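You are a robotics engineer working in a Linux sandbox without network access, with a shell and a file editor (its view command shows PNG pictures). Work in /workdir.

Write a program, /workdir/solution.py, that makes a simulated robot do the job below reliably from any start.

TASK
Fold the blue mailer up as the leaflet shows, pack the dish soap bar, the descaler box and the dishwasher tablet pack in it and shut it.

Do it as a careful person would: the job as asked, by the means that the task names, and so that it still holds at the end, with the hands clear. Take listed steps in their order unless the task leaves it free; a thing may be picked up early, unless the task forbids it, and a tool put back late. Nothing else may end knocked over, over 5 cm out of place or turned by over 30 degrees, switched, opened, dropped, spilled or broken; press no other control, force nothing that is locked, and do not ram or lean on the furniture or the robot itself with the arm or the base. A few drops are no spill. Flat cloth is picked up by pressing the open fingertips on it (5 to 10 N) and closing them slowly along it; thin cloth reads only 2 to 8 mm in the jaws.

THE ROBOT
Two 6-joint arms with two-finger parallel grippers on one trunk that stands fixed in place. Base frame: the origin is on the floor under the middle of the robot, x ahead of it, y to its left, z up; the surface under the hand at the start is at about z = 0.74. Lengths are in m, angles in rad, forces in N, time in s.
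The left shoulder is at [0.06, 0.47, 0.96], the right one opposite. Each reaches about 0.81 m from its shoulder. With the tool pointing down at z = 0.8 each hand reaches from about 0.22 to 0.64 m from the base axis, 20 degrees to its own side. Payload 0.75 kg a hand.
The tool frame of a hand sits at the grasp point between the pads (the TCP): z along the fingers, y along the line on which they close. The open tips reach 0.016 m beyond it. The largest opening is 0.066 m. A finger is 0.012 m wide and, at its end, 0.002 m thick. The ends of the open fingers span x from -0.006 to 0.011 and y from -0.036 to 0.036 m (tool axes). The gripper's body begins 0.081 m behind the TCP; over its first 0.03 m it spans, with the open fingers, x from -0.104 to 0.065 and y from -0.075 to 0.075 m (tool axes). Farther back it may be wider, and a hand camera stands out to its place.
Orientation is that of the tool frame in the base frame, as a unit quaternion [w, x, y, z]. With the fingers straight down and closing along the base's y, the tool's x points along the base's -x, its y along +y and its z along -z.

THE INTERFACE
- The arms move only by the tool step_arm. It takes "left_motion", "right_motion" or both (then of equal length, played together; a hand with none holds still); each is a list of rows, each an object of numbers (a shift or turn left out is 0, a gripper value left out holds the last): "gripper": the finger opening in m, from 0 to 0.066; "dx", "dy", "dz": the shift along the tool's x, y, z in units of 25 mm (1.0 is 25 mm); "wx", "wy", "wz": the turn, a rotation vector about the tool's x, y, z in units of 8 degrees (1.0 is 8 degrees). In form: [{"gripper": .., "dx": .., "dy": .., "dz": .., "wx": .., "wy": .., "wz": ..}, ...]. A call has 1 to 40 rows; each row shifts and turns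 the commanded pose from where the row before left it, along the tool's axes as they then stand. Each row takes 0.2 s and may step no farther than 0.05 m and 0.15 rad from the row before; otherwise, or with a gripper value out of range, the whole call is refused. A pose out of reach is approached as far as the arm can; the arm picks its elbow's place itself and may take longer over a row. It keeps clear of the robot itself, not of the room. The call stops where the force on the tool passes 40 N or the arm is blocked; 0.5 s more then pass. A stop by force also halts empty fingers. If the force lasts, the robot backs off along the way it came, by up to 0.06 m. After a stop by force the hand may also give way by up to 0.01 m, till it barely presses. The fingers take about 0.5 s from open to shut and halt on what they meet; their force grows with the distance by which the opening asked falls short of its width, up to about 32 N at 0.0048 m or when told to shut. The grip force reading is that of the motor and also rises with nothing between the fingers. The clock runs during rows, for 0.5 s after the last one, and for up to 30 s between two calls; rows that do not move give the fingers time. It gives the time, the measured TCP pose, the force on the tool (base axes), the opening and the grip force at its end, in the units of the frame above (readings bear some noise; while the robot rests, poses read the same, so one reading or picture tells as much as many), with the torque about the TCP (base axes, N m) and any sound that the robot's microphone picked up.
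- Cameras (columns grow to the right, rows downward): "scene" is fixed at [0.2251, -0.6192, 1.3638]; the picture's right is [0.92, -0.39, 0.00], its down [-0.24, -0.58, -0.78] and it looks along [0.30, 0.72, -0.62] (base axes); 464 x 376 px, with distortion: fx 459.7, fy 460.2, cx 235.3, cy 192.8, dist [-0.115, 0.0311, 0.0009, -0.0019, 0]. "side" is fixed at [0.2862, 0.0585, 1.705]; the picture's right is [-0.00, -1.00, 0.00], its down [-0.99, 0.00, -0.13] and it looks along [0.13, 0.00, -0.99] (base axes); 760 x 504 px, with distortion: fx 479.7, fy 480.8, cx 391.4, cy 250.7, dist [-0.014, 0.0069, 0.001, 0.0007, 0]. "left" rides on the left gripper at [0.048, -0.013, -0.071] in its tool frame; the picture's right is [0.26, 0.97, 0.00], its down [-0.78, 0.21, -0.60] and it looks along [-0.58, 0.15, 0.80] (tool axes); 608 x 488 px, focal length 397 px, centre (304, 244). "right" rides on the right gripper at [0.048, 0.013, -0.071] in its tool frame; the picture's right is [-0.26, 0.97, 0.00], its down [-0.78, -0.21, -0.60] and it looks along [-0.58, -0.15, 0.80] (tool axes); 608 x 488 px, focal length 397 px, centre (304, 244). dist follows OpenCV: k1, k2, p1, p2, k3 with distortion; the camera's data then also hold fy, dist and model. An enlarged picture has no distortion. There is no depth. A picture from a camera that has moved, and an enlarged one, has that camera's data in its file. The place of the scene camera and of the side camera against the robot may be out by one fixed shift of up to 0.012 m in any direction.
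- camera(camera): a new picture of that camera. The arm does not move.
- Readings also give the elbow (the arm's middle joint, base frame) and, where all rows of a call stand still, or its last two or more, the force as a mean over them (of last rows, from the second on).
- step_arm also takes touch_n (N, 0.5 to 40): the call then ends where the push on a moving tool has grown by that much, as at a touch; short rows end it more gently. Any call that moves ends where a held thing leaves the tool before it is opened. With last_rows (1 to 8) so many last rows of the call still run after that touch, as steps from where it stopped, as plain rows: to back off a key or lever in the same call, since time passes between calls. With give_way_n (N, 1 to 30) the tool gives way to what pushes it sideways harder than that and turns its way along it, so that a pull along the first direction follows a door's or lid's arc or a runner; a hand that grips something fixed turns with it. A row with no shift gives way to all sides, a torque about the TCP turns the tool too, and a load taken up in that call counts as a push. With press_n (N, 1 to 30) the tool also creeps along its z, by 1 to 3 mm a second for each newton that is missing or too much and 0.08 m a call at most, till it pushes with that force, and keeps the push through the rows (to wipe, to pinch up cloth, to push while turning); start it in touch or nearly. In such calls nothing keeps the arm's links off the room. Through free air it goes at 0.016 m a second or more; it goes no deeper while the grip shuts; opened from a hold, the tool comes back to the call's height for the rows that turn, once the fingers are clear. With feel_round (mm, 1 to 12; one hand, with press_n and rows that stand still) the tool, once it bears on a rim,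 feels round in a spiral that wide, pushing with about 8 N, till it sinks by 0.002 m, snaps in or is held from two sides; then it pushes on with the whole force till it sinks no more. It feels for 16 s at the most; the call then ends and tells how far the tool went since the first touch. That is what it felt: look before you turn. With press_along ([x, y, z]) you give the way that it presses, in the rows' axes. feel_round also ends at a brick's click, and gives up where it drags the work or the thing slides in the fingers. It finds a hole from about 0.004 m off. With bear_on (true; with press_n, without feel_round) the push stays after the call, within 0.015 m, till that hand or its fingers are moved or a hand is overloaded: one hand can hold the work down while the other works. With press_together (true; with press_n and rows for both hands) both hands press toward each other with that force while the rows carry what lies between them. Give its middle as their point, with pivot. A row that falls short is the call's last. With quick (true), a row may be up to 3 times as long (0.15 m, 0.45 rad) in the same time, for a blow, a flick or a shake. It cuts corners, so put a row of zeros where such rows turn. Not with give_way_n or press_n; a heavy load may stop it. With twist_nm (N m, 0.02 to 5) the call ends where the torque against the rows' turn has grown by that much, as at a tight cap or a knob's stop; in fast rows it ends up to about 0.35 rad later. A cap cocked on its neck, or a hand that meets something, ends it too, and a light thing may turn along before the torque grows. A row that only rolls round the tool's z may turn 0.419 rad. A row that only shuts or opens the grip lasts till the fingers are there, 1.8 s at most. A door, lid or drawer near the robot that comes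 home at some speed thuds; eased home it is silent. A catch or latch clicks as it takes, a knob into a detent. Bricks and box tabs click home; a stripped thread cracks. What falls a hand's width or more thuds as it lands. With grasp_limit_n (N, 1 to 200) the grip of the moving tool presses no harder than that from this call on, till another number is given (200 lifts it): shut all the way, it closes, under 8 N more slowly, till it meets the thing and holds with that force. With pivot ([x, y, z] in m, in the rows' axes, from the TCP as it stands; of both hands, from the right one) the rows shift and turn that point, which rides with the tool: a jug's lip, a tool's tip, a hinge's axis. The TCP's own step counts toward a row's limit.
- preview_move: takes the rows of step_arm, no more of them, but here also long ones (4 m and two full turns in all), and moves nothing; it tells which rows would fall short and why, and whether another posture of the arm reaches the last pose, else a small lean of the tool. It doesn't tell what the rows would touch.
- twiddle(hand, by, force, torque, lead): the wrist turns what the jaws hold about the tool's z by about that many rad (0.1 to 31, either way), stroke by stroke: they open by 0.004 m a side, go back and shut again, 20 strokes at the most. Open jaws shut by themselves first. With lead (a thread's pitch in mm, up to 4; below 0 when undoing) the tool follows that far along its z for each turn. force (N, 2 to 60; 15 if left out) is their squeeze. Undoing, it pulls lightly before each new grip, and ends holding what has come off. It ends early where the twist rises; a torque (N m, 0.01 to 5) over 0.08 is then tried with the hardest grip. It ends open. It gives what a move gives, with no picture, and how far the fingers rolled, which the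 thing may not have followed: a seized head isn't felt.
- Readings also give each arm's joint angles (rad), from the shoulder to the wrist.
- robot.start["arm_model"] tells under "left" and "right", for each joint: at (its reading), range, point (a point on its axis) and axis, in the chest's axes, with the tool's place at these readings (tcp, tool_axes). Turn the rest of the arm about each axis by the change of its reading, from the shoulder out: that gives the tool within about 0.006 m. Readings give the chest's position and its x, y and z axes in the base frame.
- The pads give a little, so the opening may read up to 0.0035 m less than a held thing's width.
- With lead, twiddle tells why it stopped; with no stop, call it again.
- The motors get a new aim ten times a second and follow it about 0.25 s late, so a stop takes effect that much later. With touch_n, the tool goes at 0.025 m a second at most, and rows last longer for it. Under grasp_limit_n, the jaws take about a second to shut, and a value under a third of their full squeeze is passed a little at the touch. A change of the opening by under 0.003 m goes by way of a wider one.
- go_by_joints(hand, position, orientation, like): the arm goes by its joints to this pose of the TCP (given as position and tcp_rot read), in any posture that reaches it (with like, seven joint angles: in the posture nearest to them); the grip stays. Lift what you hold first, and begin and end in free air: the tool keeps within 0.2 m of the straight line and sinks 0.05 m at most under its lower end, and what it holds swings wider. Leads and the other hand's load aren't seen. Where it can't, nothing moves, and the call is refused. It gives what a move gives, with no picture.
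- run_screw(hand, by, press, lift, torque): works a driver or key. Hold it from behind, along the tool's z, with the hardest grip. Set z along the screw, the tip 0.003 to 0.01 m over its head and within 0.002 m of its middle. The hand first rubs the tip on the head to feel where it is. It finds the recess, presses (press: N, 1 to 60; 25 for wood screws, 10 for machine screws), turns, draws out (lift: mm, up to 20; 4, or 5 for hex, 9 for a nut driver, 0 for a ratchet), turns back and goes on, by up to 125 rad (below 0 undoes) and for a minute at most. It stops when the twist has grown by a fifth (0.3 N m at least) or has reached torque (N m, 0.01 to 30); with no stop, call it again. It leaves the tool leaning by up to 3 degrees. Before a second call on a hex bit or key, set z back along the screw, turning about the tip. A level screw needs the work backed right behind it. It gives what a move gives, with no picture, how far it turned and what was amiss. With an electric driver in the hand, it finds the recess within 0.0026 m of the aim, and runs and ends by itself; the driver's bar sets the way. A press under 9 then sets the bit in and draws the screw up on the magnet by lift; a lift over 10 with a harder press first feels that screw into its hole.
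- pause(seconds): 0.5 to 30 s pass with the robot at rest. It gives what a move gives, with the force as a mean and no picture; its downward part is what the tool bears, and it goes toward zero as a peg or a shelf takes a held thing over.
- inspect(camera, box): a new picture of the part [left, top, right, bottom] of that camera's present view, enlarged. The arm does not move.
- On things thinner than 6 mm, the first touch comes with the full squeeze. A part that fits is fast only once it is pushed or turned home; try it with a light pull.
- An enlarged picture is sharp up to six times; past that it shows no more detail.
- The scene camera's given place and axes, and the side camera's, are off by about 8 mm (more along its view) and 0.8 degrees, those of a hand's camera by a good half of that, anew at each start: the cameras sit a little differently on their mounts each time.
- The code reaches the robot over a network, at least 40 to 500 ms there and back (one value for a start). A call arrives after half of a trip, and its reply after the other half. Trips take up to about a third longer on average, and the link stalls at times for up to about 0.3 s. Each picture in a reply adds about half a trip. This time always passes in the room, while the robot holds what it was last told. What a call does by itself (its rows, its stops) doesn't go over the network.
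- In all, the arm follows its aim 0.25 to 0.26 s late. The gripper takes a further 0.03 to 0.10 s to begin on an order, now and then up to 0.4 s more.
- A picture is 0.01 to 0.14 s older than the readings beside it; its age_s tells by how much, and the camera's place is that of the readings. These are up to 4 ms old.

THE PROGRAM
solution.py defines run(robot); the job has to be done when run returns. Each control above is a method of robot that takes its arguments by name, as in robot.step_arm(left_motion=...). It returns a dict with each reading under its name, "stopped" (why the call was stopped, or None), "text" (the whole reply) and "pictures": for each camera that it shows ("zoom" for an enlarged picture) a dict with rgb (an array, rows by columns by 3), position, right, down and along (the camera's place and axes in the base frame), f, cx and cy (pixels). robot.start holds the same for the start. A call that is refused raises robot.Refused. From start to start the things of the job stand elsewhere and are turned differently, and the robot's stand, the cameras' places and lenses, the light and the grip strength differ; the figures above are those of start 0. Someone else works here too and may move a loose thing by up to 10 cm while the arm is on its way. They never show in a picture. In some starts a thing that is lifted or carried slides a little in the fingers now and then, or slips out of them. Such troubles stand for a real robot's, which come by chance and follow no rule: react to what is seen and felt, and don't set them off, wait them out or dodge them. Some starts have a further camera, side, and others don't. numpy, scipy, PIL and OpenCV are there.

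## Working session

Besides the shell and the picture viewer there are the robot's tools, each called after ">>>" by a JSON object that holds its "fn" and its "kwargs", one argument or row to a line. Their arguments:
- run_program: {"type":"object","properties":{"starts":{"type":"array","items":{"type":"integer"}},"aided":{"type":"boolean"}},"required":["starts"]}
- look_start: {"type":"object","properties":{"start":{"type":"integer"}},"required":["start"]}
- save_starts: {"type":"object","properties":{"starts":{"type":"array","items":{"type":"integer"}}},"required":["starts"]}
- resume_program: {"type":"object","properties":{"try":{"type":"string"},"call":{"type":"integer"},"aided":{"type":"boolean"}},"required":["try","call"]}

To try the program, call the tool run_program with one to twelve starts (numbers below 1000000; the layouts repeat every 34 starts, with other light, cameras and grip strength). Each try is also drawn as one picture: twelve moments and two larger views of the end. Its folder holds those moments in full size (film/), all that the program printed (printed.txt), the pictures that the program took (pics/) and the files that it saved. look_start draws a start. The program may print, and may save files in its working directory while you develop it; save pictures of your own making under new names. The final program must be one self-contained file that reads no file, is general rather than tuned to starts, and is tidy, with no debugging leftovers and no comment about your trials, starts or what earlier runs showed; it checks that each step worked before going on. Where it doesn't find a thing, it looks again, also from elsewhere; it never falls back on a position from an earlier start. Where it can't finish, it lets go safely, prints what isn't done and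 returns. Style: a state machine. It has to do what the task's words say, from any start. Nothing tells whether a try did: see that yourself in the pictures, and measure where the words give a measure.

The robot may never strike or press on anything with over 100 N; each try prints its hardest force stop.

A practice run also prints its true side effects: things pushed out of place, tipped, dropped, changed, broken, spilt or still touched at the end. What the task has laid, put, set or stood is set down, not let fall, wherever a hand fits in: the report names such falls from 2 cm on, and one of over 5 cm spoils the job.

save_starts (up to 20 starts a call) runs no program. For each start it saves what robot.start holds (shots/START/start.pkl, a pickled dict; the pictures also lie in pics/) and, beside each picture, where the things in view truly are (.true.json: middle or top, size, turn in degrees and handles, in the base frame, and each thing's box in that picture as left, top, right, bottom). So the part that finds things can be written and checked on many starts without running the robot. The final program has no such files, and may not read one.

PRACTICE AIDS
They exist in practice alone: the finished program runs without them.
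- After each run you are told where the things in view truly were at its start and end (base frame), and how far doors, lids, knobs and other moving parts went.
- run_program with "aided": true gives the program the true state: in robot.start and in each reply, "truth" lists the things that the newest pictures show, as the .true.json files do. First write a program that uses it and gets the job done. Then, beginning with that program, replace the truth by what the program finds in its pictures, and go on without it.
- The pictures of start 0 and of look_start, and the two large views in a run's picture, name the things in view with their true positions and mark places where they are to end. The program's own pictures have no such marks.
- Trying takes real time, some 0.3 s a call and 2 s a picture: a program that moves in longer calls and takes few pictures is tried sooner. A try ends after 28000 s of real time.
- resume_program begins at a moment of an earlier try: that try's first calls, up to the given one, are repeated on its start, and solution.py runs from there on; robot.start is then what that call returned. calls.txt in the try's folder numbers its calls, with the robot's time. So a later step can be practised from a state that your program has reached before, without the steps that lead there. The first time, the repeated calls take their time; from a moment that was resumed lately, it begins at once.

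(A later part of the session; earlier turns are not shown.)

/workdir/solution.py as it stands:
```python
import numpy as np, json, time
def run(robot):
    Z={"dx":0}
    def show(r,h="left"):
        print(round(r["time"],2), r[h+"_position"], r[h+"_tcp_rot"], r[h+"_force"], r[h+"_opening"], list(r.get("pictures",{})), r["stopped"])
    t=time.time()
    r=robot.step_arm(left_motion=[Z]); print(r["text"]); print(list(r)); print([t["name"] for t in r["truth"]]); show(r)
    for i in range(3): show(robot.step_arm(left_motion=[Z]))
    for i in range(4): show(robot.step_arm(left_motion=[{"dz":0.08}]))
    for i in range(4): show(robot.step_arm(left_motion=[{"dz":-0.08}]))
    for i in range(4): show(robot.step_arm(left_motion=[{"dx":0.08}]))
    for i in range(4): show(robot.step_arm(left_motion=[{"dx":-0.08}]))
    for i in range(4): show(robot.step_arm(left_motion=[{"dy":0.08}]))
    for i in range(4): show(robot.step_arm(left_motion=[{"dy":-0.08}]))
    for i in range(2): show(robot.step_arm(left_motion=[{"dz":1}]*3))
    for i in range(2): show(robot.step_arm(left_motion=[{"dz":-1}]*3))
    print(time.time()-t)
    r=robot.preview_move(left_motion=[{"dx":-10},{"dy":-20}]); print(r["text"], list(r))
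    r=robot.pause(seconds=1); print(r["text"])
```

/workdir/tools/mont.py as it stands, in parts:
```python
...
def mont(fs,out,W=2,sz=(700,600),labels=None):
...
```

```bash
cd /workdir; d=$(ls -d runs/* | tail -1); cat $d/printed.txt; ls $d/pics | head -20
```

```text
time: 0.8
left_position: [0.438, 0.2882, 1.0103]
left_tcp_rot: [-0.007, 0.001, 1.0, 0.004]
left_force: [1.0, -1.1, 0.7]
left_mean force: [0.73, -0.44, 0.52]
left_moment: [0.06, 0.03, 0.0]
left_opening: 0.0662
left_gripper_force: 0.1
left_joint angles: [0.449, 0.222, 0.0, 1.447, 0.0, 1.489, 0.445]
left_elbow: [0.1715, 0.4141, 1.2396]
right_position: [0.3363, -0.1048, 0.9882]
right_tcp_rot: [-0.007, -0.002, 1.0, -0.008]
right_force: [0.6, 0.8, -0.1]
right_mean force: [0.37, 0.27, 0.02]
right_moment: [-0.06, 0.0, -0.04]
right_opening: 0.0659
right_gripper_force: 0.1
right_joint angles: [0.922, 0.37, 0.0, 1.302, 0.002, 1.492, 0.916]
right_elbow: [0.158, -0.3397, 1.2198]
left joints allow a turn about the tool's z of: [3.491, -2.618]
chest position: [-0.0001, 0.0002, 0.9601]
chest axes: [[1.0, 0.0, 0.0], [0.0, 1.0, 0.0], [0.0, 0.0, 1.0]]
['stopped', 'text', 'time', 'left_position', 'left_tcp_rot', 'left_force', 'left_mean force', 'left_moment', 'left_opening', 'left_gripper_force', 'left_joint angles', 'left_elbow', 'right_position', 'right_tcp_rot', 'right_force', 'right_mean force', 'right_moment', 'right_opening', 'right_gripper_force', 'right_joint angles', 'right_elbow', "left joints allow a turn about the tool's z of", 'chest position', 'chest axes', 'truth', 'pictures']
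['blue mailer', 'dish soap bar', 'blue mailer inside', 'descaler box', 'dishwasher tablet pack', 'vent tube', 'vent tube', 'vent tube', 'blue mailer right outer wall', 'blue mailer right wall top', 'blue mailer right back ear', 'blue mailer right inner wall', 'blue mailer right front ear', 'blue mailer right lid wing', 'blue mailer back wall', 'blue mailer front wall']
0.8 [0.438, 0.2882, 1.0103] [-0.007, 0.001, 1.0, 0.004] [1.0, -1.1, 0.7] 0.0662 [] None
1.6 [0.438, 0.2883, 1.0102] [-0.007, 0.001, 1.0, 0.004] [1.4, -1.6, 0.6] 0.0662 [] None
2.3 [0.438, 0.2883, 1.0102] [-0.007, 0.001, 1.0, 0.004] [1.7, -0.3, 1.0] 0.0662 [] None
3.1 [0.438, 0.2883, 1.0102] [-0.007, 0.001, 1.0, 0.004] [1.3, 0.3, 0.1] 0.0662 [] None
3.8 [0.4385, 0.2881, 1.01] [-0.006, 0.001, 1.0, 0.003] [1.9, -1.3, 1.3] 0.0662 [] None
4.6 [0.4382, 0.288, 1.0076] [-0.006, 0.001, 1.0, 0.003] [1.2, -0.5, 1.2] 0.0662 [] None
5.4 [0.4383, 0.2883, 1.0055] [-0.006, 0.001, 1.0, 0.003] [1.8, -0.8, 0.8] 0.0662 [] None
6.1 [0.4388, 0.288, 1.0046] [-0.004, 0.001, 1.0, 0.002] [1.2, -0.1, 0.7] 0.0662 [] None
6.9 [0.4383, 0.2883, 1.0044] [-0.005, 0.001, 1.0, 0.003] [0.1, -0.4, 0.3] 0.0662 [] None
7.6 [0.4369, 0.289, 1.0043] [-0.01, 0.001, 1.0, 0.004] [-1.8, 0.2, -0.6] 0.0662 [] None
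8.4 [0.4359, 0.2894, 1.0048] [-0.011, 0.001, 1.0, 0.005] [-0.6, 0.7, -1.7] 0.0662 [] None
9.2 [0.4363, 0.2892, 1.0081] [-0.011, 0.001, 1.0, 0.005] [-2.5, 1.8, -2.3] 0.0662 [] None
9.9 [0.4364, 0.2892, 1.0082] [-0.011, 0.001, 1.0, 0.005] [-0.4, -0.2, -0.3] 0.0662 [] None
10.7 [0.4361, 0.2892, 1.0076] [-0.012, 0.001, 1.0, 0.005] [4.3, -1.5, 1.5] 0.0662 [] None
11.4 [0.4348, 0.2898, 1.006] [-0.013, 0.001, 1.0, 0.006] [4.2, -0.8, 0.9] 0.0662 [] None
12.2 [0.4326, 0.2909, 1.0062] [-0.013, 0.001, 1.0, 0.006] [5.0, -2.3, 1.6] 0.0662 [] None
12.9 [0.4323, 0.2908, 1.0062] [-0.013, 0.001, 1.0, 0.006] [2.0, 0.6, -0.5] 0.0662 [] None
13.7 [0.4322, 0.2908, 1.0063] [-0.014, 0.001, 1.0, 0.006] [-2.1, 1.3, -1.7] 0.0662 [] None
14.5 [0.4335, 0.2901, 1.0089] [-0.011, 0.001, 1.0, 0.004] [-2.6, 1.8, -2.1] 0.0662 [] None
15.2 [0.4358, 0.2892, 1.0115] [-0.009, 0.001, 1.0, 0.004] [-3.4, 1.3, -0.3] 0.0662 [] None
16.0 [0.4359, 0.2892, 1.0115] [-0.009, 0.001, 1.0, 0.004] [-1.0, 0.4, -0.8] 0.0662 [] None
16.7 [0.4371, 0.2907, 1.0114] [-0.008, 0.001, 1.0, 0.004] [0.3, -0.3, 0.5] 0.0662 [] None
17.5 [0.4377, 0.2919, 1.0113] [-0.008, 0.001, 1.0, 0.002] [2.1, -0.3, 0.9] 0.0662 [] None
18.2 [0.4376, 0.2936, 1.01] [-0.01, 0.001, 1.0, 0.003] [2.2, -1.7, 0.8] 0.0662 [] None
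19.0 [0.4375, 0.2942, 1.0094] [-0.01, 0.001, 1.0, 0.003] [0.6, -0.6, -0.1] 0.0662 [] None
19.8 [0.4375, 0.2941, 1.0094] [-0.01, 0.001, 1.0, 0.003] [-0.3, 0.7, -0.7] 0.0662 [] None
20.5 [0.4373, 0.2933, 1.0094] [-0.01, 0.001, 1.0, 0.003] [-1.9, 2.4, -1.5] 0.0662 [] None
21.3 [0.4363, 0.2914, 1.0096] [-0.01, 0.001, 1.0, 0.003] [-2.3, 0.7, -2.2] 0.0662 [] None
22.4 [0.4391, 0.2902, 0.9411] [-0.004, 0.001, 1.0, 0.001] [0.5, 0.9, 1.3] 0.0662 [] None
23.6 [0.4392, 0.2901, 0.8665] [-0.004, 0.001, 1.0, 0.001] [1.3, -0.9, 0.6] 0.0662 [] None
24.8 [0.4358, 0.2916, 0.9268] [-0.018, 0.001, 1.0, 0.008] [0.1, 0.6, -2.3] 0.0662 [] None
25.9 [0.4376, 0.2908, 1.0016] [-0.018, 0.001, 1.0, 0.008] [-0.8, -0.5, -0.9] 0.0662 [] None
23.87883496284485
left hand would fall short: row 1, 2 (row 1: the arm is stretched; short by 0.11 m and 0.0 rad; no clear posture reaches the last pose from here) ['stopped', 'text', 'left hand would fall short', 'truth', 'pictures']
time: 27.5
left_position: [0.4376, 0.2902, 1.0028]
left_tcp_rot: [-0.017, 0.001, 1.0, 0.007]
left_force: [0.1, 0.1, -1.5]
left_mean force: [-0.16, 0.44, -1.89]
left_moment: [0.01, -0.05, -0.03]
left_opening: 0.0662
left_gripper_force: 0.0
left_joint angles: [0.443, 0.236, 0.0, 1.454, 0.002, 1.492, 0.44]
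left_elbow: [0.1755, 0.4157, 1.238]
right_position: [0.3365, -0.1048, 0.9883]
right_tcp_rot: [-0.007, -0.002, 1.0, -0.007]
right_force: [-0.2, 0.2, 0.2]
right_mean force: [-0.07, 0.2, -0.09]
right_moment: [-0.01, 0.0, -0.02]
right_opening: 0.0659
right_gripper_force: 0.1
right_joint angles: [0.922, 0.37, 0.0, 1.302, 0.003, 1.491, 0.916]
right_elbow: [0.1587, -0.3398, 1.2185]
chest position: [-0.0001, 0.0002, 0.9601]
chest axes: [[1.0, 0.0, 0.0], [0.0, 1.0, 0.0], [0.0, 0.0, 1.0]]
000_left.json
000_left.png
000_right.json
000_right.png
000_scene.json
000_scene.png
000_side.json
000_side.png
```

```bash
cd /workdir; cat > dev/base.py <<'E'
import numpy as np, cv2, json, pickle, time
from scipy.spatial.transform import Rotation as Rot
HANDS=("left","right")
def unit(v):
    v=np.asarray(v,float); return v/np.linalg.norm(v)
def rotv(w): return Rot.from_rotvec(w).as_matrix()
def logr(R): return Rot.from_matrix(R).as_rotvec()
def pose(R,p):
    T=np.eye(4); T[:3,:3]=R; T[:3,3]=p; return T
def inv(T): return pose(T[:3,:3].T,-T[:3,:3].T@T[:3,3])
def read_pose(r,h):
    q=r[h+"_tcp_rot"]; return pose(Rot.from_quat([q[1],q[2],q[3],q[0]]).as_matrix(),r[h+"_position"])
def frame(z,x):
    z=unit(z); x=np.asarray(x,float); x=unit(x-z*(x@z)); return np.stack([x,np.cross(z,x),z],1)
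def blend(A,B,s): return pose(A[:3,:3]@rotv(s*logr(A[:3,:3].T@B[:3,:3])),A[:3,3]+s*(B[:3,3]-A[:3,3]))
def line(A,B,step=0.03,turn=0.13):
    n=int(np.ceil(max(np.linalg.norm(B[:3,3]-A[:3,3])/step,np.linalg.norm(logr(A[:3,:3].T@B[:3,:3]))/turn,1)))
    return [blend(A,B,(i+1)/n) for i in range(n)]
class Raw:
    def __init__(s,robot):
        s.robot=robot; s.r=robot.start; s.cmd={h:read_pose(s.r,h) for h in HANDS}; s.log=[]
    def play(s,paths,grip={},**kw):
        n=max(len(p) for p in paths.values()); rows={}
        for h,p in paths.items():
            p=list(p)+[p[-1]]*(n-len(p)); out=[]; A=s.cmd[h]
            for B in p:
                D=inv(A)@B; d=D[:3,3]/0.025; w=logr(D[:3,:3])/np.radians(8)
                out.append(dict(zip(("dx","dy","dz","wx","wy","wz"),map(float,[*d,*w])))); A=B
            if h in grip: out[0]["gripper"]=grip[h]
            rows[h+"_motion"]=out; s.cmd[h]=A
        for i in range(0,n,40):
            s.r=s.robot.step_arm(**{k:v[i:i+40] for k,v in rows.items()},**kw)
            if s.r["stopped"]: print("STOP",s.r["stopped"]); break
        s.log.append(dict(cmd=dict(s.cmd),r={k:v for k,v in s.r.items() if k!="pictures"}))
        return s.r
    def go(s,step=0.04,grip={},opts={},**t):
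        return s.play({h:line(s.cmd[h],T,step) for h,T in t.items()},grip,**opts)
    def pic(s,cam,box=None):
        r=s.robot.camera(camera=cam) if box is None else s.robot.inspect(camera=cam,box=box)
        p=r["pictures"][cam if box is None else "zoom"]
        s.log.append(dict(cam=cam,pic=p,cmd=dict(s.cmd),r={k:v for k,v in s.r.items() if k!="pictures"},truth=r.get("truth")))
        return p
    def save(s): pickle.dump(s.log,open("log.pkl","wb"))
def boxof(c,P,half):
    P=np.asarray(P)-c["position"]; z=P@c["along"]; u=P@c["right"]/z*c["f"]+c["cx"]; v=P@c["down"]/z*c["f"]+c["cy"]; k=half/z*c["f"]
    a=c["rgb"].shape[1]/c["rgb"].shape[0]
    return [int(u-k*a),int(v-k),int(u+k*a),int(v+k)]
E
cat > dev/e1.py <<'E'
def run(robot):
    b=Raw(robot); D=frame([0,0,-1],[-1,0,0]); side=robot.start["pictures"]["side"]; sc=robot.start["pictures"]["scene"]
    b.go(left=pose(D,[0.35,0.42,1.05]),right=pose(D,[0.35,-0.42,1.05]))
    b.pic("side",boxof(side,[0.37,0.025,0.742],0.2))
    for P in ([0.305,0.16,0.742],[0.305,-0.11,0.742],[0.46,0.025,0.742],[0.26,0.025,0.742]): b.pic("side",boxof(side,P,0.1))
    # gripper shape: right hand held level under the overhead camera
    P=np.array([0.35,-0.1,1.05])
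    for g in (0.066,0.0):
        for x in ([0,0,-1],[-1,0,0]):
            R=frame([0,1,0],x); b.go(right=pose(R,P),grip={"right":g})
            b.pic("side",boxof(side,P-R[:,2]*0.08,0.11)); b.pic("side",boxof(side,P-R[:,2]*0.02,0.05)); b.pic("right")
    # hand camera views of the blank from several postures
    for z,x,p in (([0,0,-1],[-1,0,0],[0.25,-0.02,0.92]),([0,0,-1],[0,-1,0],[0.3,-0.1,0.9]),([0,0,-1],[0,1,0],[0.3,0.0,0.9]),([0,0.7,-0.7],[0,-1,-1],[0.3,-0.1,0.85]),([0,0.7,-0.7],[0,-1,-1],[0.3,-0.2,0.80]),([0,0.9,-0.4],[0,-1,-1],[0.3,-0.2,0.80]),([0.5,0.5,-0.7],[-1,-1,0],[0.3,-0.05,0.85]),([0,0,-1],[-1,-1,0],[0.28,-0.05,0.85])):
        b.go(right=pose(frame(z,x),p)); b.go(right=b.cmd["right"]); b.pic("right")
    b.save()
E
cat dev/base.py dev/e1.py > solution.py
```

```text
(no output)
```

>>> {"fn": "run_program", "kwargs": {
  "starts": [22]
}}

```text
start 22: the program ran to its end; ended at 44 s after 46 calls; force stops 0; side effects: none; picture: runs/005_start22/film.png
truly, at the start (base frame, m): blue mailer middle [0.305, 0.025, 0.741], turned -91.0 degrees; dish soap bar middle [0.287, 0.337, 0.749], turned -31.0 degrees; blue mailer inside top [0.309, 0.025, 0.743], turned -91.0 degrees; descaler box middle [0.521, 0.192, 0.748], turned -110.0 degrees; dishwasher tablet pack middle [0.476, -0.189, 0.748], turned -54.0 degrees; vent tube middle [0.442, 0.425, 0.8], turned -90.0 degrees; vent tube middle [0.372, 0.425, 0.8], turned -90.0 degrees; vent tube middle [0.512, 0.425, 0.8], turned -90.0 degrees; blue mailer right wall top middle [0.303, -0.125, 0.741], turned to -0.0 degrees (shut 90.0, open 0.0); blue mailer right outer wall middle [0.304, -0.09, 0.741], turned to -0.0 degrees (shut 90.0, open 0.0); blue mailer right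 back ear middle [0.379, -0.075, 0.741], turned to 0.0 degrees (shut 90.0, open 0.0); blue mailer right inner wall middle [0.303, -0.159, 0.741], turned to -0.0 degrees (shut 90.0, open 0.0); blue mailer right front ear middle [0.229, -0.074, 0.741], turned to -0.0 degrees (shut 90.0, open 0.0); blue mailer right lid wing middle [0.456, -0.071, 0.741], turned to 0.0 degrees (shut 90.0, open 0.0); blue mailer back wall middle [0.382, 0.024, 0.741], turned to -0.0 degrees (shut 90.0, open 0.0); blue mailer front wall middle [0.228, 0.026, 0.741], turned to 0.0 degrees (shut 90.0, open 0.0)
truly, at the end (base frame, m): blue mailer middle [0.305, 0.025, 0.741], turned -91.0 degrees; dish soap bar middle [0.287, 0.337, 0.749], turned -31.0 degrees; blue mailer inside top [0.309, 0.025, 0.743], turned -91.0 degrees; descaler box middle [0.521, 0.192, 0.748], turned -110.0 degrees; dishwasher tablet pack middle [0.476, -0.189, 0.748], turned -54.0 degrees; blue mailer right front ear middle [0.229, -0.074, 0.741], turned to -0.0 degrees (shut 90.0, open 0.0); blue mailer right outer wall middle [0.304, -0.09, 0.741], turned to -0.0 degrees (shut 90.0, open 0.0); blue mailer right wall top middle [0.303, -0.125, 0.741], turned to -0.0 degrees (shut 90.0, open 0.0); blue mailer right inner wall middle [0.303, -0.159, 0.741], turned to -0.0 degrees (shut 90.0, open 0.0); blue mailer front wall middle [0.228, 0.026, 0.741], turned to 0.0 degrees (shut 90.0, open 0.0); blue mailer right back ear middle [0.379, -0.075, 0.741], turned to 0.0 degrees (shut 90.0, open 0.0); blue mailer back wall middle [0.382, 0.024, 0.741], turned to -0.0 degrees (shut 90.0, open 0.0); blue mailer right lid wing middle [0.456, -0.071, 0.741], turned to 0.0 degrees (shut 90.0, open 0.0); blue mailer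 left front ear middle [0.23, 0.125, 0.741], turned to -0.0 degrees (shut 90.0, open 0.0); vent tube middle [0.372, 0.425, 0.8], turned -90.0 degrees; vent tube middle [0.442, 0.425, 0.8], turned -90.0 degrees
truly, parts that move: blue mailer right wall top turns from 90 (shut) to 0 (open) degrees: -0 at the start, -0 to -0 on the way, -0 at the end; blue mailer right outer wall turns from 90 (shut) to 0 (open) degrees: -0 at the start, -0 to -0 on the way, -0 at the end; blue mailer right back ear turns from 90 (shut) to 0 (open) degrees: 0 at the start, 0 to 0 on the way, 0 at the end; blue mailer right inner wall turns from 90 (shut) to 0 (open) degrees: -0 at the start, -0 to -0 on the way, -0 at the end; blue mailer right front ear turns from 90 (shut) to 0 (open) degrees: -0 at the start, -0 to -0 on the way, -0 at the end; blue mailer right lid wing turns from 90 (shut) to 0 (open) degrees: 0 at the start, 0 to 0 on the way, 0 at the end; blue mailer back wall turns from 90 (shut) to 0 (open) degrees: -0 at the start, -0 to -0 on the way, -0 at the end; blue mailer front wall turns from 90 (shut) to 0 (open) degrees: 0 at the start, 0 to 0 on the way, 0 at the end
```

```bash
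cd /workdir; d=runs/005_start22; ls $d $d/pics | grep -v json | tr '\n' ' '; python3 - <<'E'
import pickle,sys,cv2,numpy as np
sys.path.insert(0,'tools'); from mont import mont
L=[l for l in pickle.load(open('runs/005_start22/log.pkl','rb')) if 'pic' in l]
ims=[l['pic']['rgb'][:,:,::-1].copy() for l in L]
g=lambda im:(255*(im/255.)**0.6).astype('u1')
mont([g(ims[i]) for i in (5,6,7,8,9,10,11,12,13,14,15,16)],'tmp/a.png',3,(600,400))
mont(ims[17:],'tmp/b.png',4,(450,365))
E
```

```text
runs/005_start22: calls.txt film film.png log.pkl pics printed.txt solution.py  runs/005_start22/pics: 000_left.png 000_right.png 000_scene.png 000_side.png 002_zoom.png 003_zoom.png 004_zoom.png 005_zoom.png 006_zoom.png 009_zoom.png 010_zoom.png 011_right.png 013_zoom.png 014_zoom.png 015_right.png 018_zoom.png 019_zoom.png 020_right.png 022_zoom.png 023_zoom.png 024_right.png 028_right.png 031_right.png 035_right.png 038_right.png 042_right.png 045_right.png 048_right.png 052_right.png 
```

View /workdir/tmp/a.png

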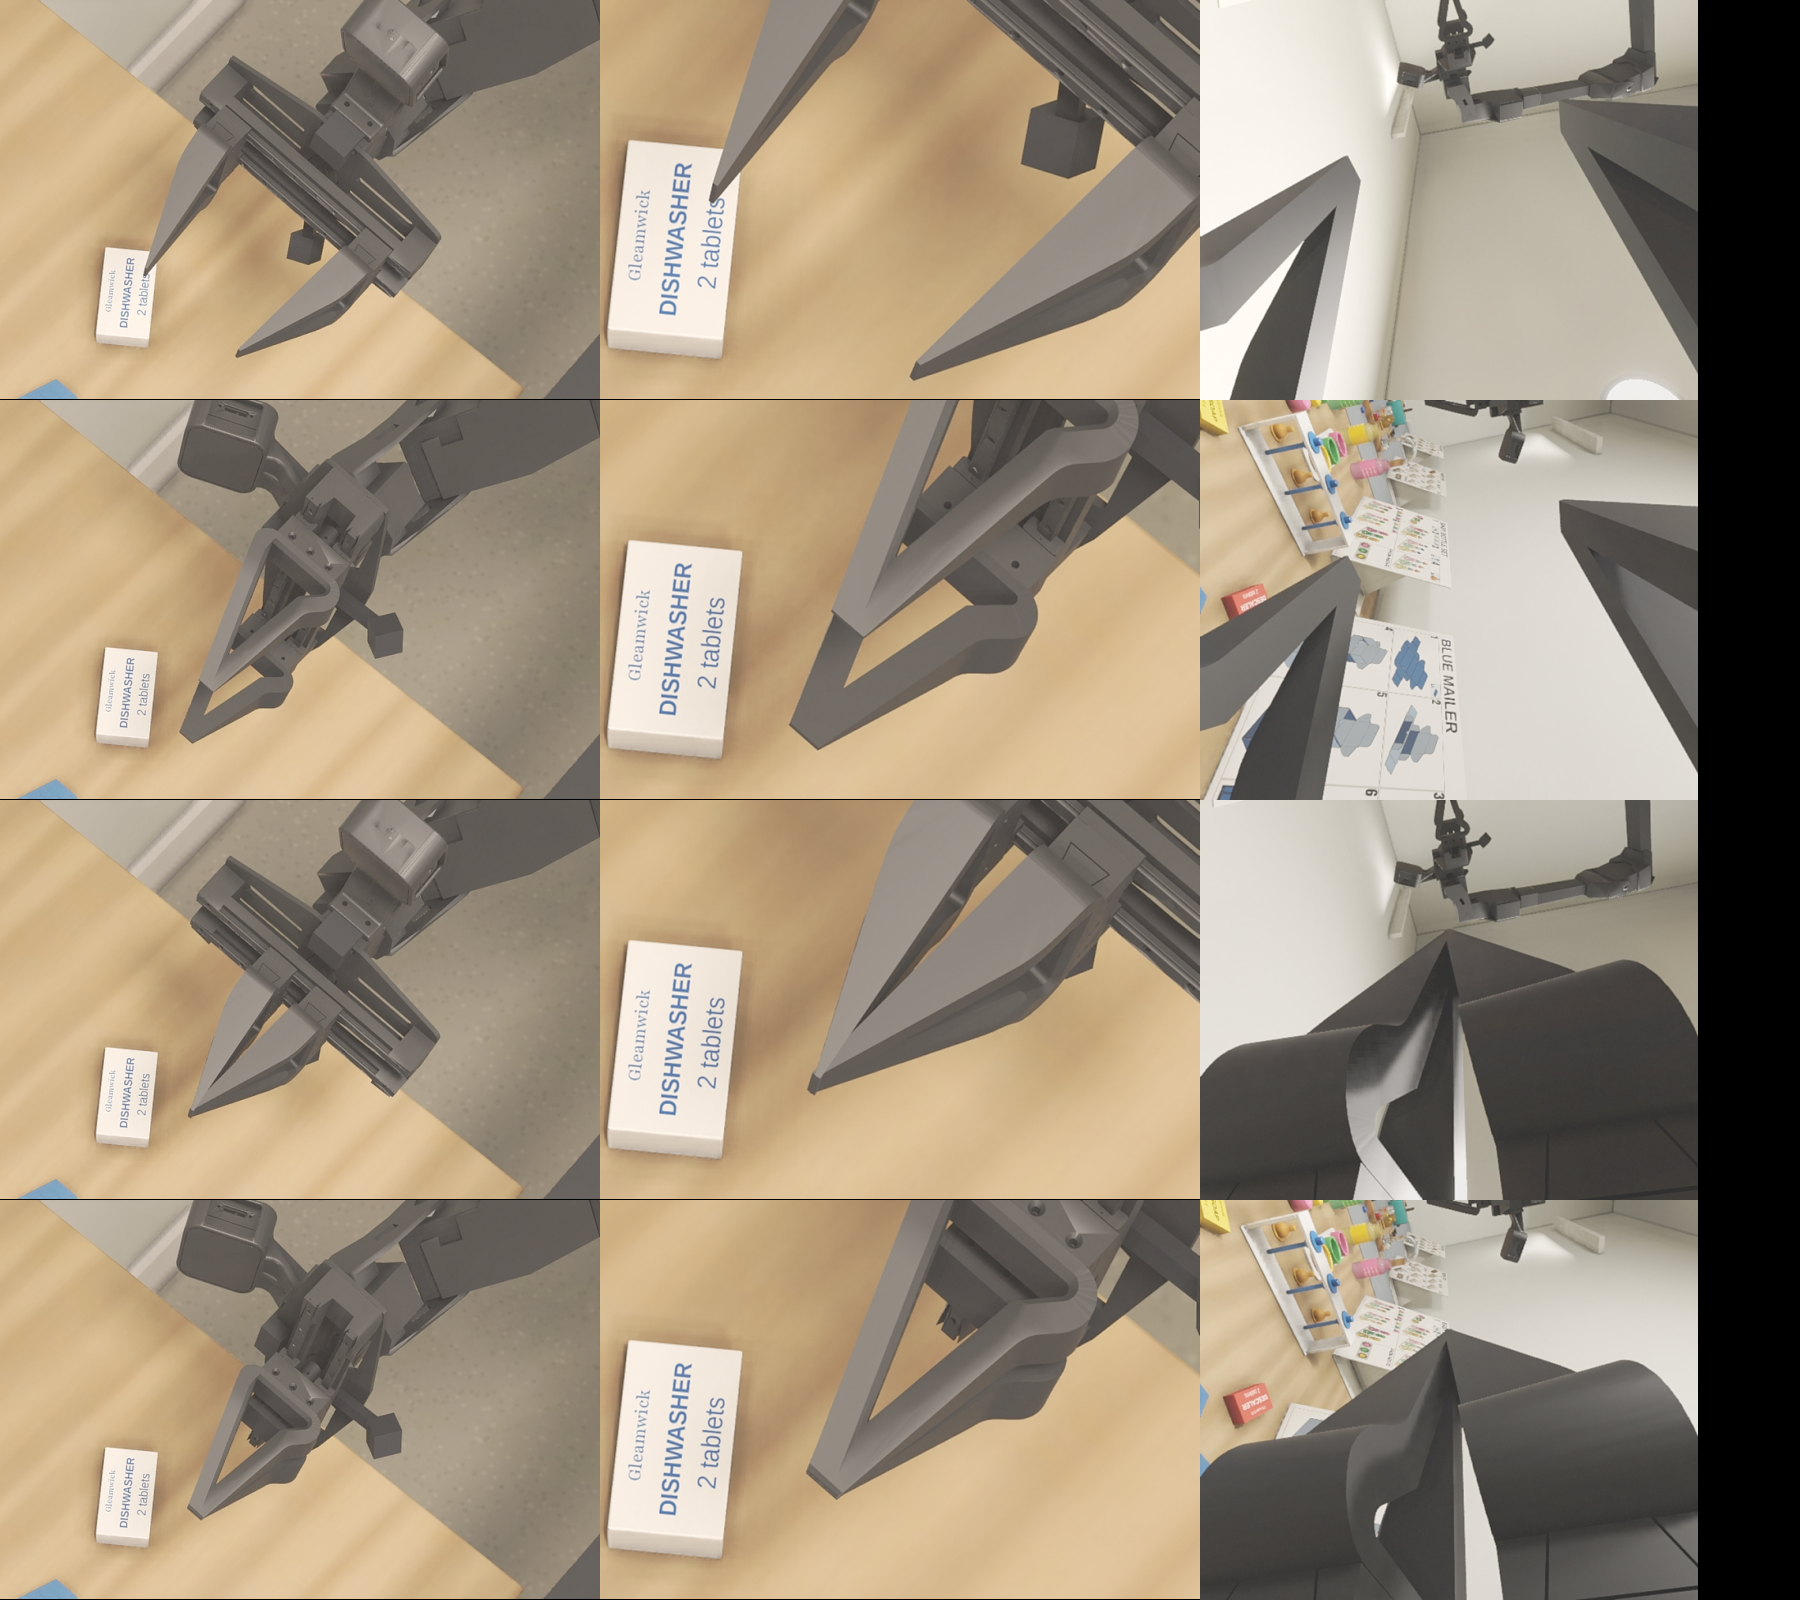

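View /workdir/tmp/b.png

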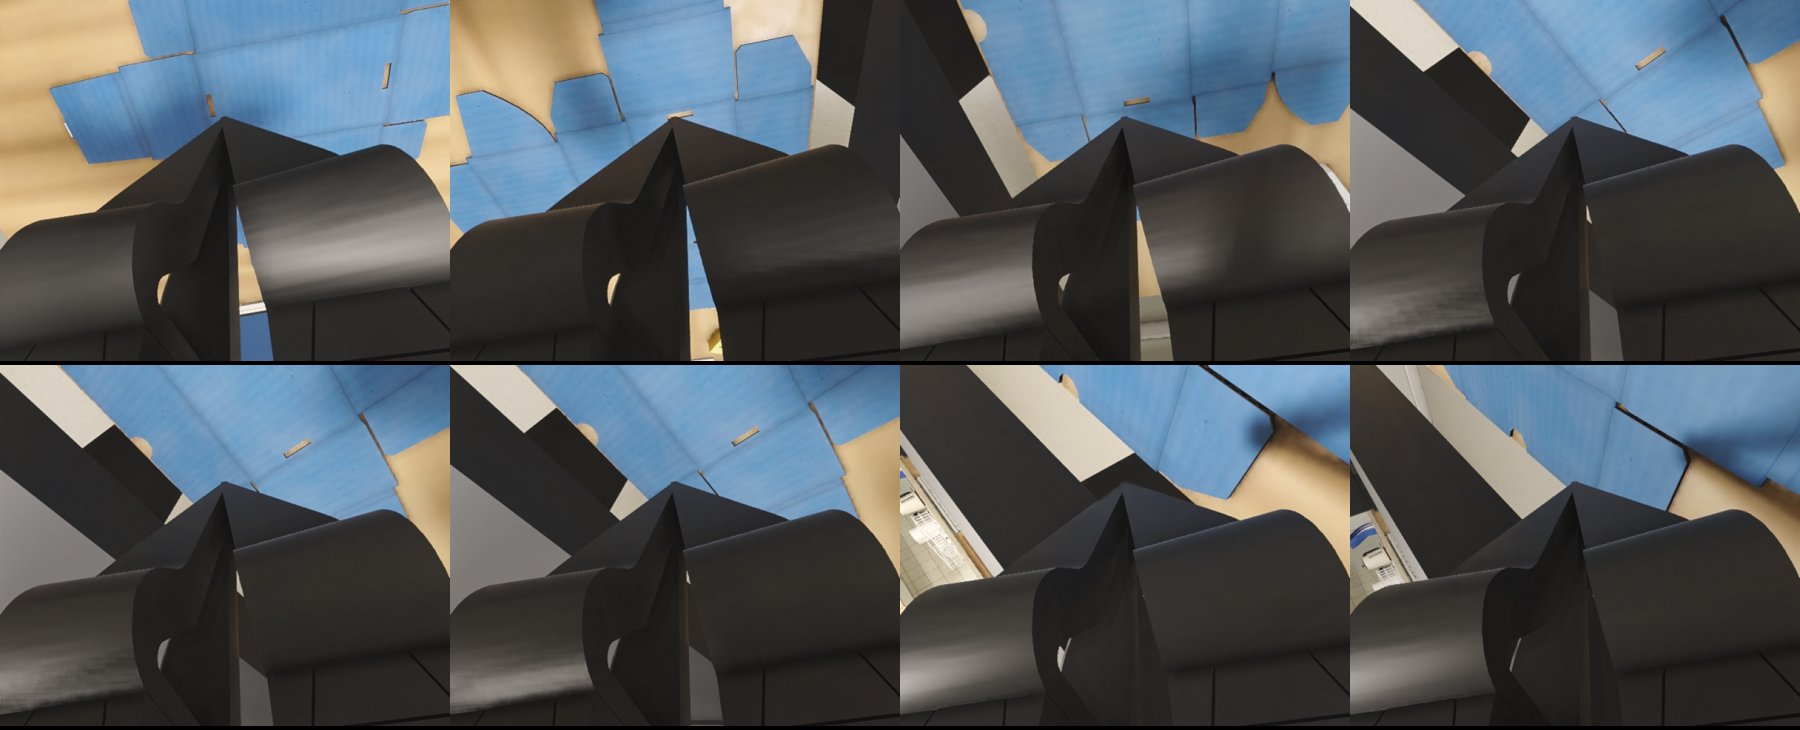

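```bash
cd /workdir; cat runs/005_start22/printed.txt; python3 - <<'E'
import pickle,sys,cv2,numpy as np
np.set_printoptions(precision=3,suppress=True,linewidth=150)
sys.path.insert(0,'dev'); from base import *
LL=pickle.load(open('runs/005_start22/log.pkl','rb'))
for l in LL:
    if 'pic' in l: continue
    C=l['cmd']['right']; M=read_pose(l['r'],'right')
    print(l['r']['time'],C[:3,3],(M[:3,3]-C[:3,3])*1000,np.degrees(logr(M[:3,:3]@C[:3,:3].T)),l['r']['right_joint angles'],[k for k in l['r'] if 'short' in k or 'note' in k])
print(LL[-2]['r']['text'][-500:])
L=[l for l in LL if 'pic' in l]
def rect(c,x0,x1,y0,y1,res):
    ys=np.arange(y1,y0,-res); xs=np.arange(x1,x0,-res)
    Y,X=np.meshgrid(ys,xs); P=np.stack([X,Y,0*X+0.743],-1)-c['position']
    z=P@c['along']; u=P@c['right']/z*c['f']+c['cx']; v=P@c['down']/z*c['f']+c['cy']
    return cv2.remap(c['rgb'],u.astype('f4'),v.astype('f4'),cv2.INTER_CUBIC)
a=rect(L[0]['pic'],0.17,0.59,-0.22,0.27,0.0004)
cv2.imwrite('tmp/a.png',a[:,:,::-1]); print(a.shape)
E
```

```text
2.4 [ 0.35 -0.42  1.05] [-0.8  2.8 -1.7] [0.573 0.229 0.115] [0.173, -0.213, 0.0, 1.843, 0.01, 1.515, 0.171] []
6.9 [ 0.35 -0.1   1.05] [-0.6 -3.4 -0.4] [-0.172  0.401 -0.401] [0.525, 0.159, 0.0, 2.126, 1.936, 1.175, -2.353] []
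10.5 [ 0.35 -0.1   1.05] [ 0.1 -2.3  1.8] [ 0.324 -0.405 -0.081] [0.525, 0.164, 0.0, 2.117, 1.939, 1.185, -0.794] []
14.2 [ 0.35 -0.1   1.05] [-0.7 -1.8  1.2] [0.229 0.229 0.229] [0.525, 0.164, 0.0, 2.117, 1.932, 1.183, -2.349] []
17.7 [ 0.35 -0.1   1.05] [ 0.7 -1.7  1.5] [ 0.162 -0.405 -0.081] [0.527, 0.164, 0.0, 2.115, 1.936, 1.182, -0.791] []
21.2 [ 0.25 -0.02  0.92] [ 1.4 -4.4  0.9] [-0.    -0.344  0.115] [1.168, 0.492, 0.0, 1.335, -0.005, 1.312, 1.166] []
22.0 [ 0.25 -0.02  0.92] [ 2.3 -4.1  1. ] [-0.229 -0.458  0.115] [1.168, 0.494, 0.0, 1.33, -0.009, 1.318, 1.166] []
25.3 [ 0.3 -0.1  0.9] [ 0.   1.5 -4.3] [-0.243  0.081 -0.324] [0.998, 0.387, 0.0, 1.595, -0.002, 1.168, -0.567] []
26.1 [ 0.3 -0.1  0.9] [-0.4  0.6 -4.3] [-0.243  0.081 -0.162] [0.998, 0.386, 0.0, 1.599, -0.002, 1.164, -0.569] []
31.8 [0.3 0.  0.9] [ 2.6 -3.9  1.9] [ 0.081 -0.405 -0.081] [1.093, 0.66, 0.0, 1.11, -0.005, 1.37, 2.665] []
32.5 [0.3 0.  0.9] [ 2.6 -3.8  2. ] [-0.    -0.324 -0.162] [1.093, 0.66, 0.0, 1.108, -0.005, 1.37, 2.667] []
34.4 [ 0.3  -0.1   0.85] [ 1.  79.7 36.2] [  0.683 -55.86  135.14 ] [0.993, 0.668, 0.0, 1.166, 0.225, 1.384, 3.056] []
35.2 [ 0.3  -0.1   0.85] [ 1.  79.6 36.2] [  0.683 -55.86  135.14 ] [0.993, 0.668, 0.0, 1.166, 0.225, 1.384, 3.056] []
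36.1 [ 0.3 -0.2  0.8] [ 14.7 195.1  96.3] [  1.475 -56.702 135.192] [0.984, 0.738, 0.0, 1.005, 0.23, 1.47, 3.056] []
36.9 [ 0.3 -0.2  0.8] [ 14.9 195.3  96.4] [  1.475 -56.702 135.192] [0.984, 0.74, 0.0, 1.002, 0.23, 1.47, 3.056] []
37.8 [ 0.3 -0.2  0.8] [ 15.2 194.8  96.2] [ -4.851 -77.05  125.334] [0.984, 0.794, 0.0, 0.904, 0.227, 1.569, 3.058] []
38.6 [ 0.3 -0.2  0.8] [ 15.4 195.   96.2] [ -4.851 -77.05  125.334] [0.984, 0.796, 0.0, 0.902, 0.227, 1.571, 3.058] []
40.6 [ 0.3  -0.05  0.85] [-62.7 -40.2 -51.4] [ -4.908 -78.045 124.936] [0.771, 0.541, 0.0, 2.068, 1.332, 0.873, 2.32] []
41.4 [ 0.3  -0.05  0.85] [-63.2 -40.5 -51.6] [ -4.951 -77.808 124.354] [0.771, 0.541, 0.0, 2.073, 1.342, 0.873, 2.318] []
42.6 [ 0.28 -0.05  0.85] [-36.4 -46.3 -58.7] [ 32.272 -60.57  143.666] [0.785, 0.508, 0.0, 2.211, 1.677, 0.745, 2.032] []
43.4 [ 0.28 -0.05  0.85] [-36.2 -46.3 -58.8] [ 31.976 -60.698 143.676] [0.785, 0.508, 0.0, 2.213, 1.681, 0.744, 2.028] []
tion: [0.2438, -0.0963, 0.7912]
right_tcp_rot: [-0.422, 0.889, 0.173, -0.039]
right_force: [2.7, 1.7, -2.5]
right_mean force: [2.37, 1.33, -2.21]
right_moment: [0.02, 0.06, 0.0]
right_opening: 0.0001
right_gripper_force: 23.4
right_joint angles: [0.785, 0.508, 0.0, 2.213, 1.681, 0.744, 2.028]
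right_elbow: [0.1975, -0.3318, 1.1927]
right joints allow a turn about the tool's z of: [1.047, 0.0]
chest position: [-0.0001, 0.0002, 0.9601]
chest axes: [[1.0, 0.0, 0.0], [0.0, 1.0, 0.0], [0.0, 0.0, 1.0]]
(1050, 1225, 3)
```

View /workdir/tmp/a.png

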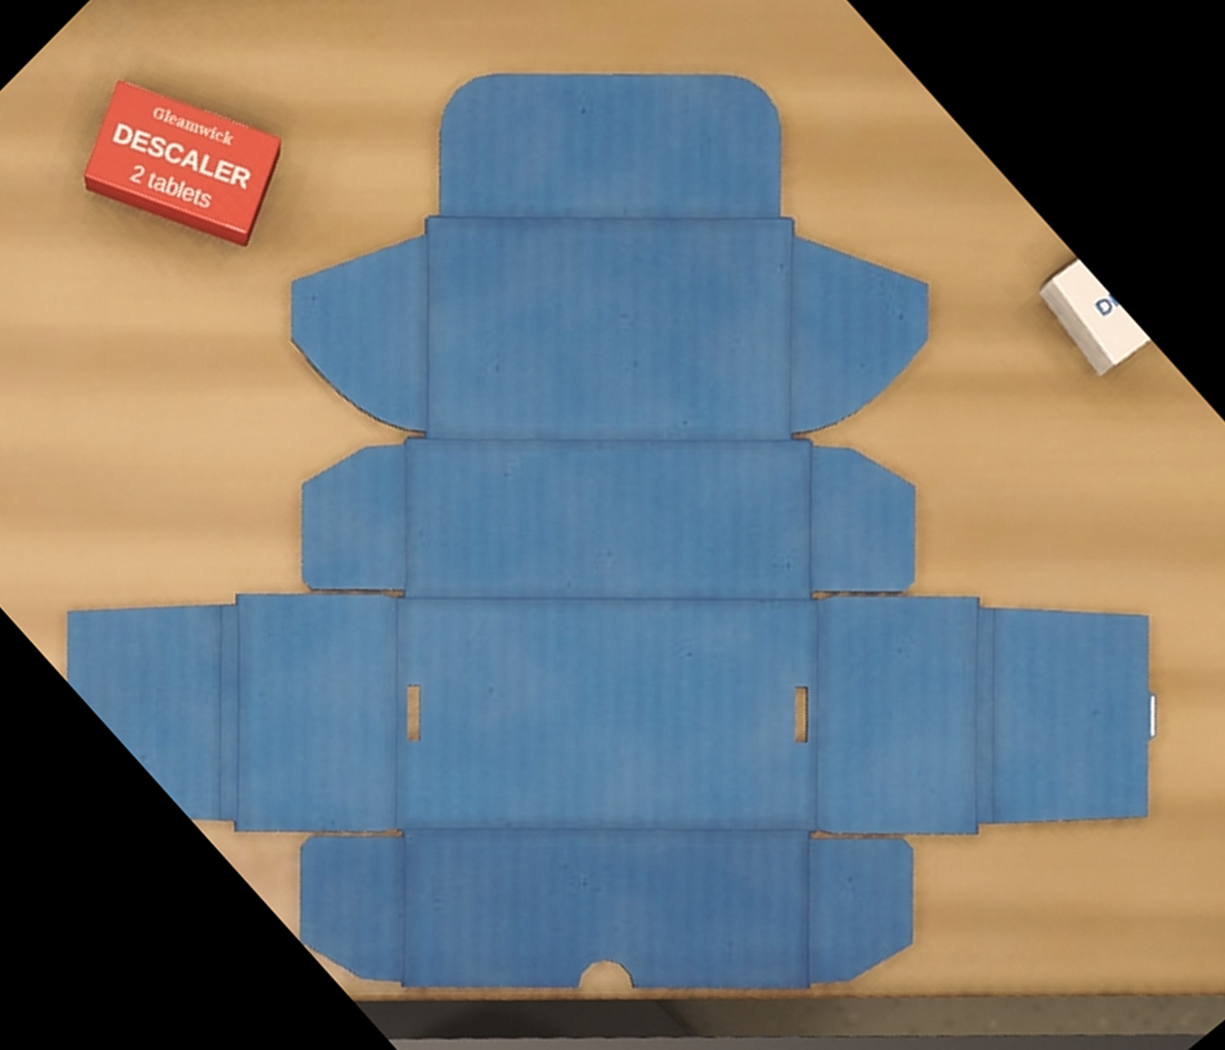

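```bash
cd /workdir; python3 - <<'E'
import json,glob,numpy as np,pickle,cv2
np.set_printoptions(precision=2,suppress=True,linewidth=150)
S=[]
for s in range(34):
    T={}
    for f in glob.glob(f'shots/{s}/pics/*.true.json'):
        for t in json.load(open(f))['things']:
            if not t['name'].startswith('blue'): continue
            n=t['name'][12:]
            for k in ('centre','pivot','top'):
                if k in t: T[n+':'+k]=np.array(t[k])*1000
            if 'handles' in t: T[n+':h']=np.array(t['handles'][0])*1000
            if n=='': yaw=np.radians(t['yaw']+90)
    S.append([T,yaw,T[':centre'][:2].copy()])
def R(a): return np.array([[np.cos(a),-np.sin(a)],[np.sin(a),np.cos(a)]])
for it in range(5):
    M={}
    for T,y,c in S:
        for k,v in T.items(): M.setdefault(k,[]).append(np.r_[R(-y)@(v[:2]-c),v[2]])
    Mm={k:np.mean(v,0) for k,v in M.items()}
    for e in S:
        A=np.array([Mm[k][:2] for k in e[0]]);B=np.array([v[:2] for v in e[0].values()])
        a=A-A.mean(0);b=B-B.mean(0); y=np.arctan2((a[:,0]*b[:,1]-a[:,1]*b[:,0]).sum(),(a*b).sum()); e[1]=y; e[2]=B.mean(0)-R(y)@A.mean(0)
for k in sorted(Mm): print(k,Mm[k],len(M[k]))
pickle.dump([(e[1],e[2]) for e in S],open('tmp/true_pose.pkl','wb'))
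# rectify in the blank's frame
L=[l for l in pickle.load(open('runs/005_start22/log.pkl','rb')) if 'pic' in l]
def rect(c,x0,x1,y0,y1,res):
    ys=np.arange(y1,y0,-res); xs=np.arange(x1,x0,-res)
    Y,X=np.meshgrid(ys,xs); P=np.stack([X,Y,0*X+0.743],-1)-c['position']
    z=P@c['along']; u=P@c['right']/z*c['f']+c['cx']; v=P@c['down']/z*c['f']+c['cy']
    return cv2.remap(c['rgb'],u.astype('f4'),v.astype('f4'),cv2.INTER_CUBIC)
a=rect(L[0]['pic'],0.17,0.59,-0.22,0.27,0.0004)
src=np.float32([[238,594],[978,597.5],[978,834],[236,830.5],[428,217.5],[793,218.5]]);
pickle.dump(a,open('tmp/rect.pkl','wb'))
E
```

```text
:centre [  0.01  -0.   741.  ] 34
back wall:centre [ 77.15   0.07 741.  ] 22
back wall:pivot [ 45.55   0.16 741.  ] 22
front wall:centre [-76.66  -0.03 741.  ] 21
front wall:pivot [-45.58   0.09 741.  ] 21
inside:top [  4.03   0.08 743.  ] 34
left back ear:centre [ 75.36  99.78 741.  ] 16
left back ear:h [ 71.65 113.54 741.  ] 16
left back ear:pivot [ 77.66  80.04 741.  ] 16
left front ear:centre [-75.44  99.57 741.  ] 15
left front ear:h [-71.89 113.43 741.  ] 15
left front ear:pivot [-77.96  79.87 741.  ] 15
left inner wall:centre [ -0.21 183.82 741.  ] 26
left inner wall:h [ -0.2  207.25 741.  ] 26
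left inner wall:pivot [ -0.18 153.17 741.  ] 26
left lid wing:centre [151.56  94.88 741.  ] 8
left lid wing:h [159.37 118.12 741.  ] 8
left lid wing:pivot [150.81  72.24 741.  ] 8
left outer wall:centre [ -0.14 115.03 741.  ] 22
left outer wall:pivot [ -0.08  83.31 741.  ] 22
left wall top:centre [ -0.2  149.87 741.  ] 25
left wall top:pivot [ -0.14 146.35 741.  ] 25
lid:centre [152.38   0.12 741.  ] 8
lid:pivot [108.41   0.19 741.  ] 8
right back ear:centre [ 75.47 -99.42 741.  ] 25
right back ear:h [  71.81 -113.29  741.  ] 25
right back ear:pivot [ 77.75 -79.82 741.  ] 25
right front ear:centre [-75.34 -99.69 741.  ] 24
right front ear:h [ -71.76 -113.46  741.  ] 24
right front ear:pivot [-77.64 -79.86 741.  ] 24
right inner wall:centre [   0.12 -183.8   741.  ] 21
right inner wall:h [   0.18 -207.15  741.  ] 21
right inner wall:pivot [   0.1  -153.15  741.  ] 21
right lid wing:centre [151.65 -94.53 741.  ] 15
right lid wing:h [ 159.76 -117.69  741.  ] 15
right lid wing:pivot [150.81 -71.75 741.  ] 15
right outer wall:centre [   0.1  -115.01  741.  ] 30
right outer wall:pivot [  0.09 -83.32 741.  ] 30
right wall top:centre [   0.07 -149.81  741.  ] 28
right wall top:pivot [  -0.   -146.22  741.  ] 28
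tuck flap:centre [223.96   0.22 741.  ] 4
tuck flap:h [244.21   0.31 741.  ] 4
tuck flap:pivot [195.95   0.66 741.  ] 4
```

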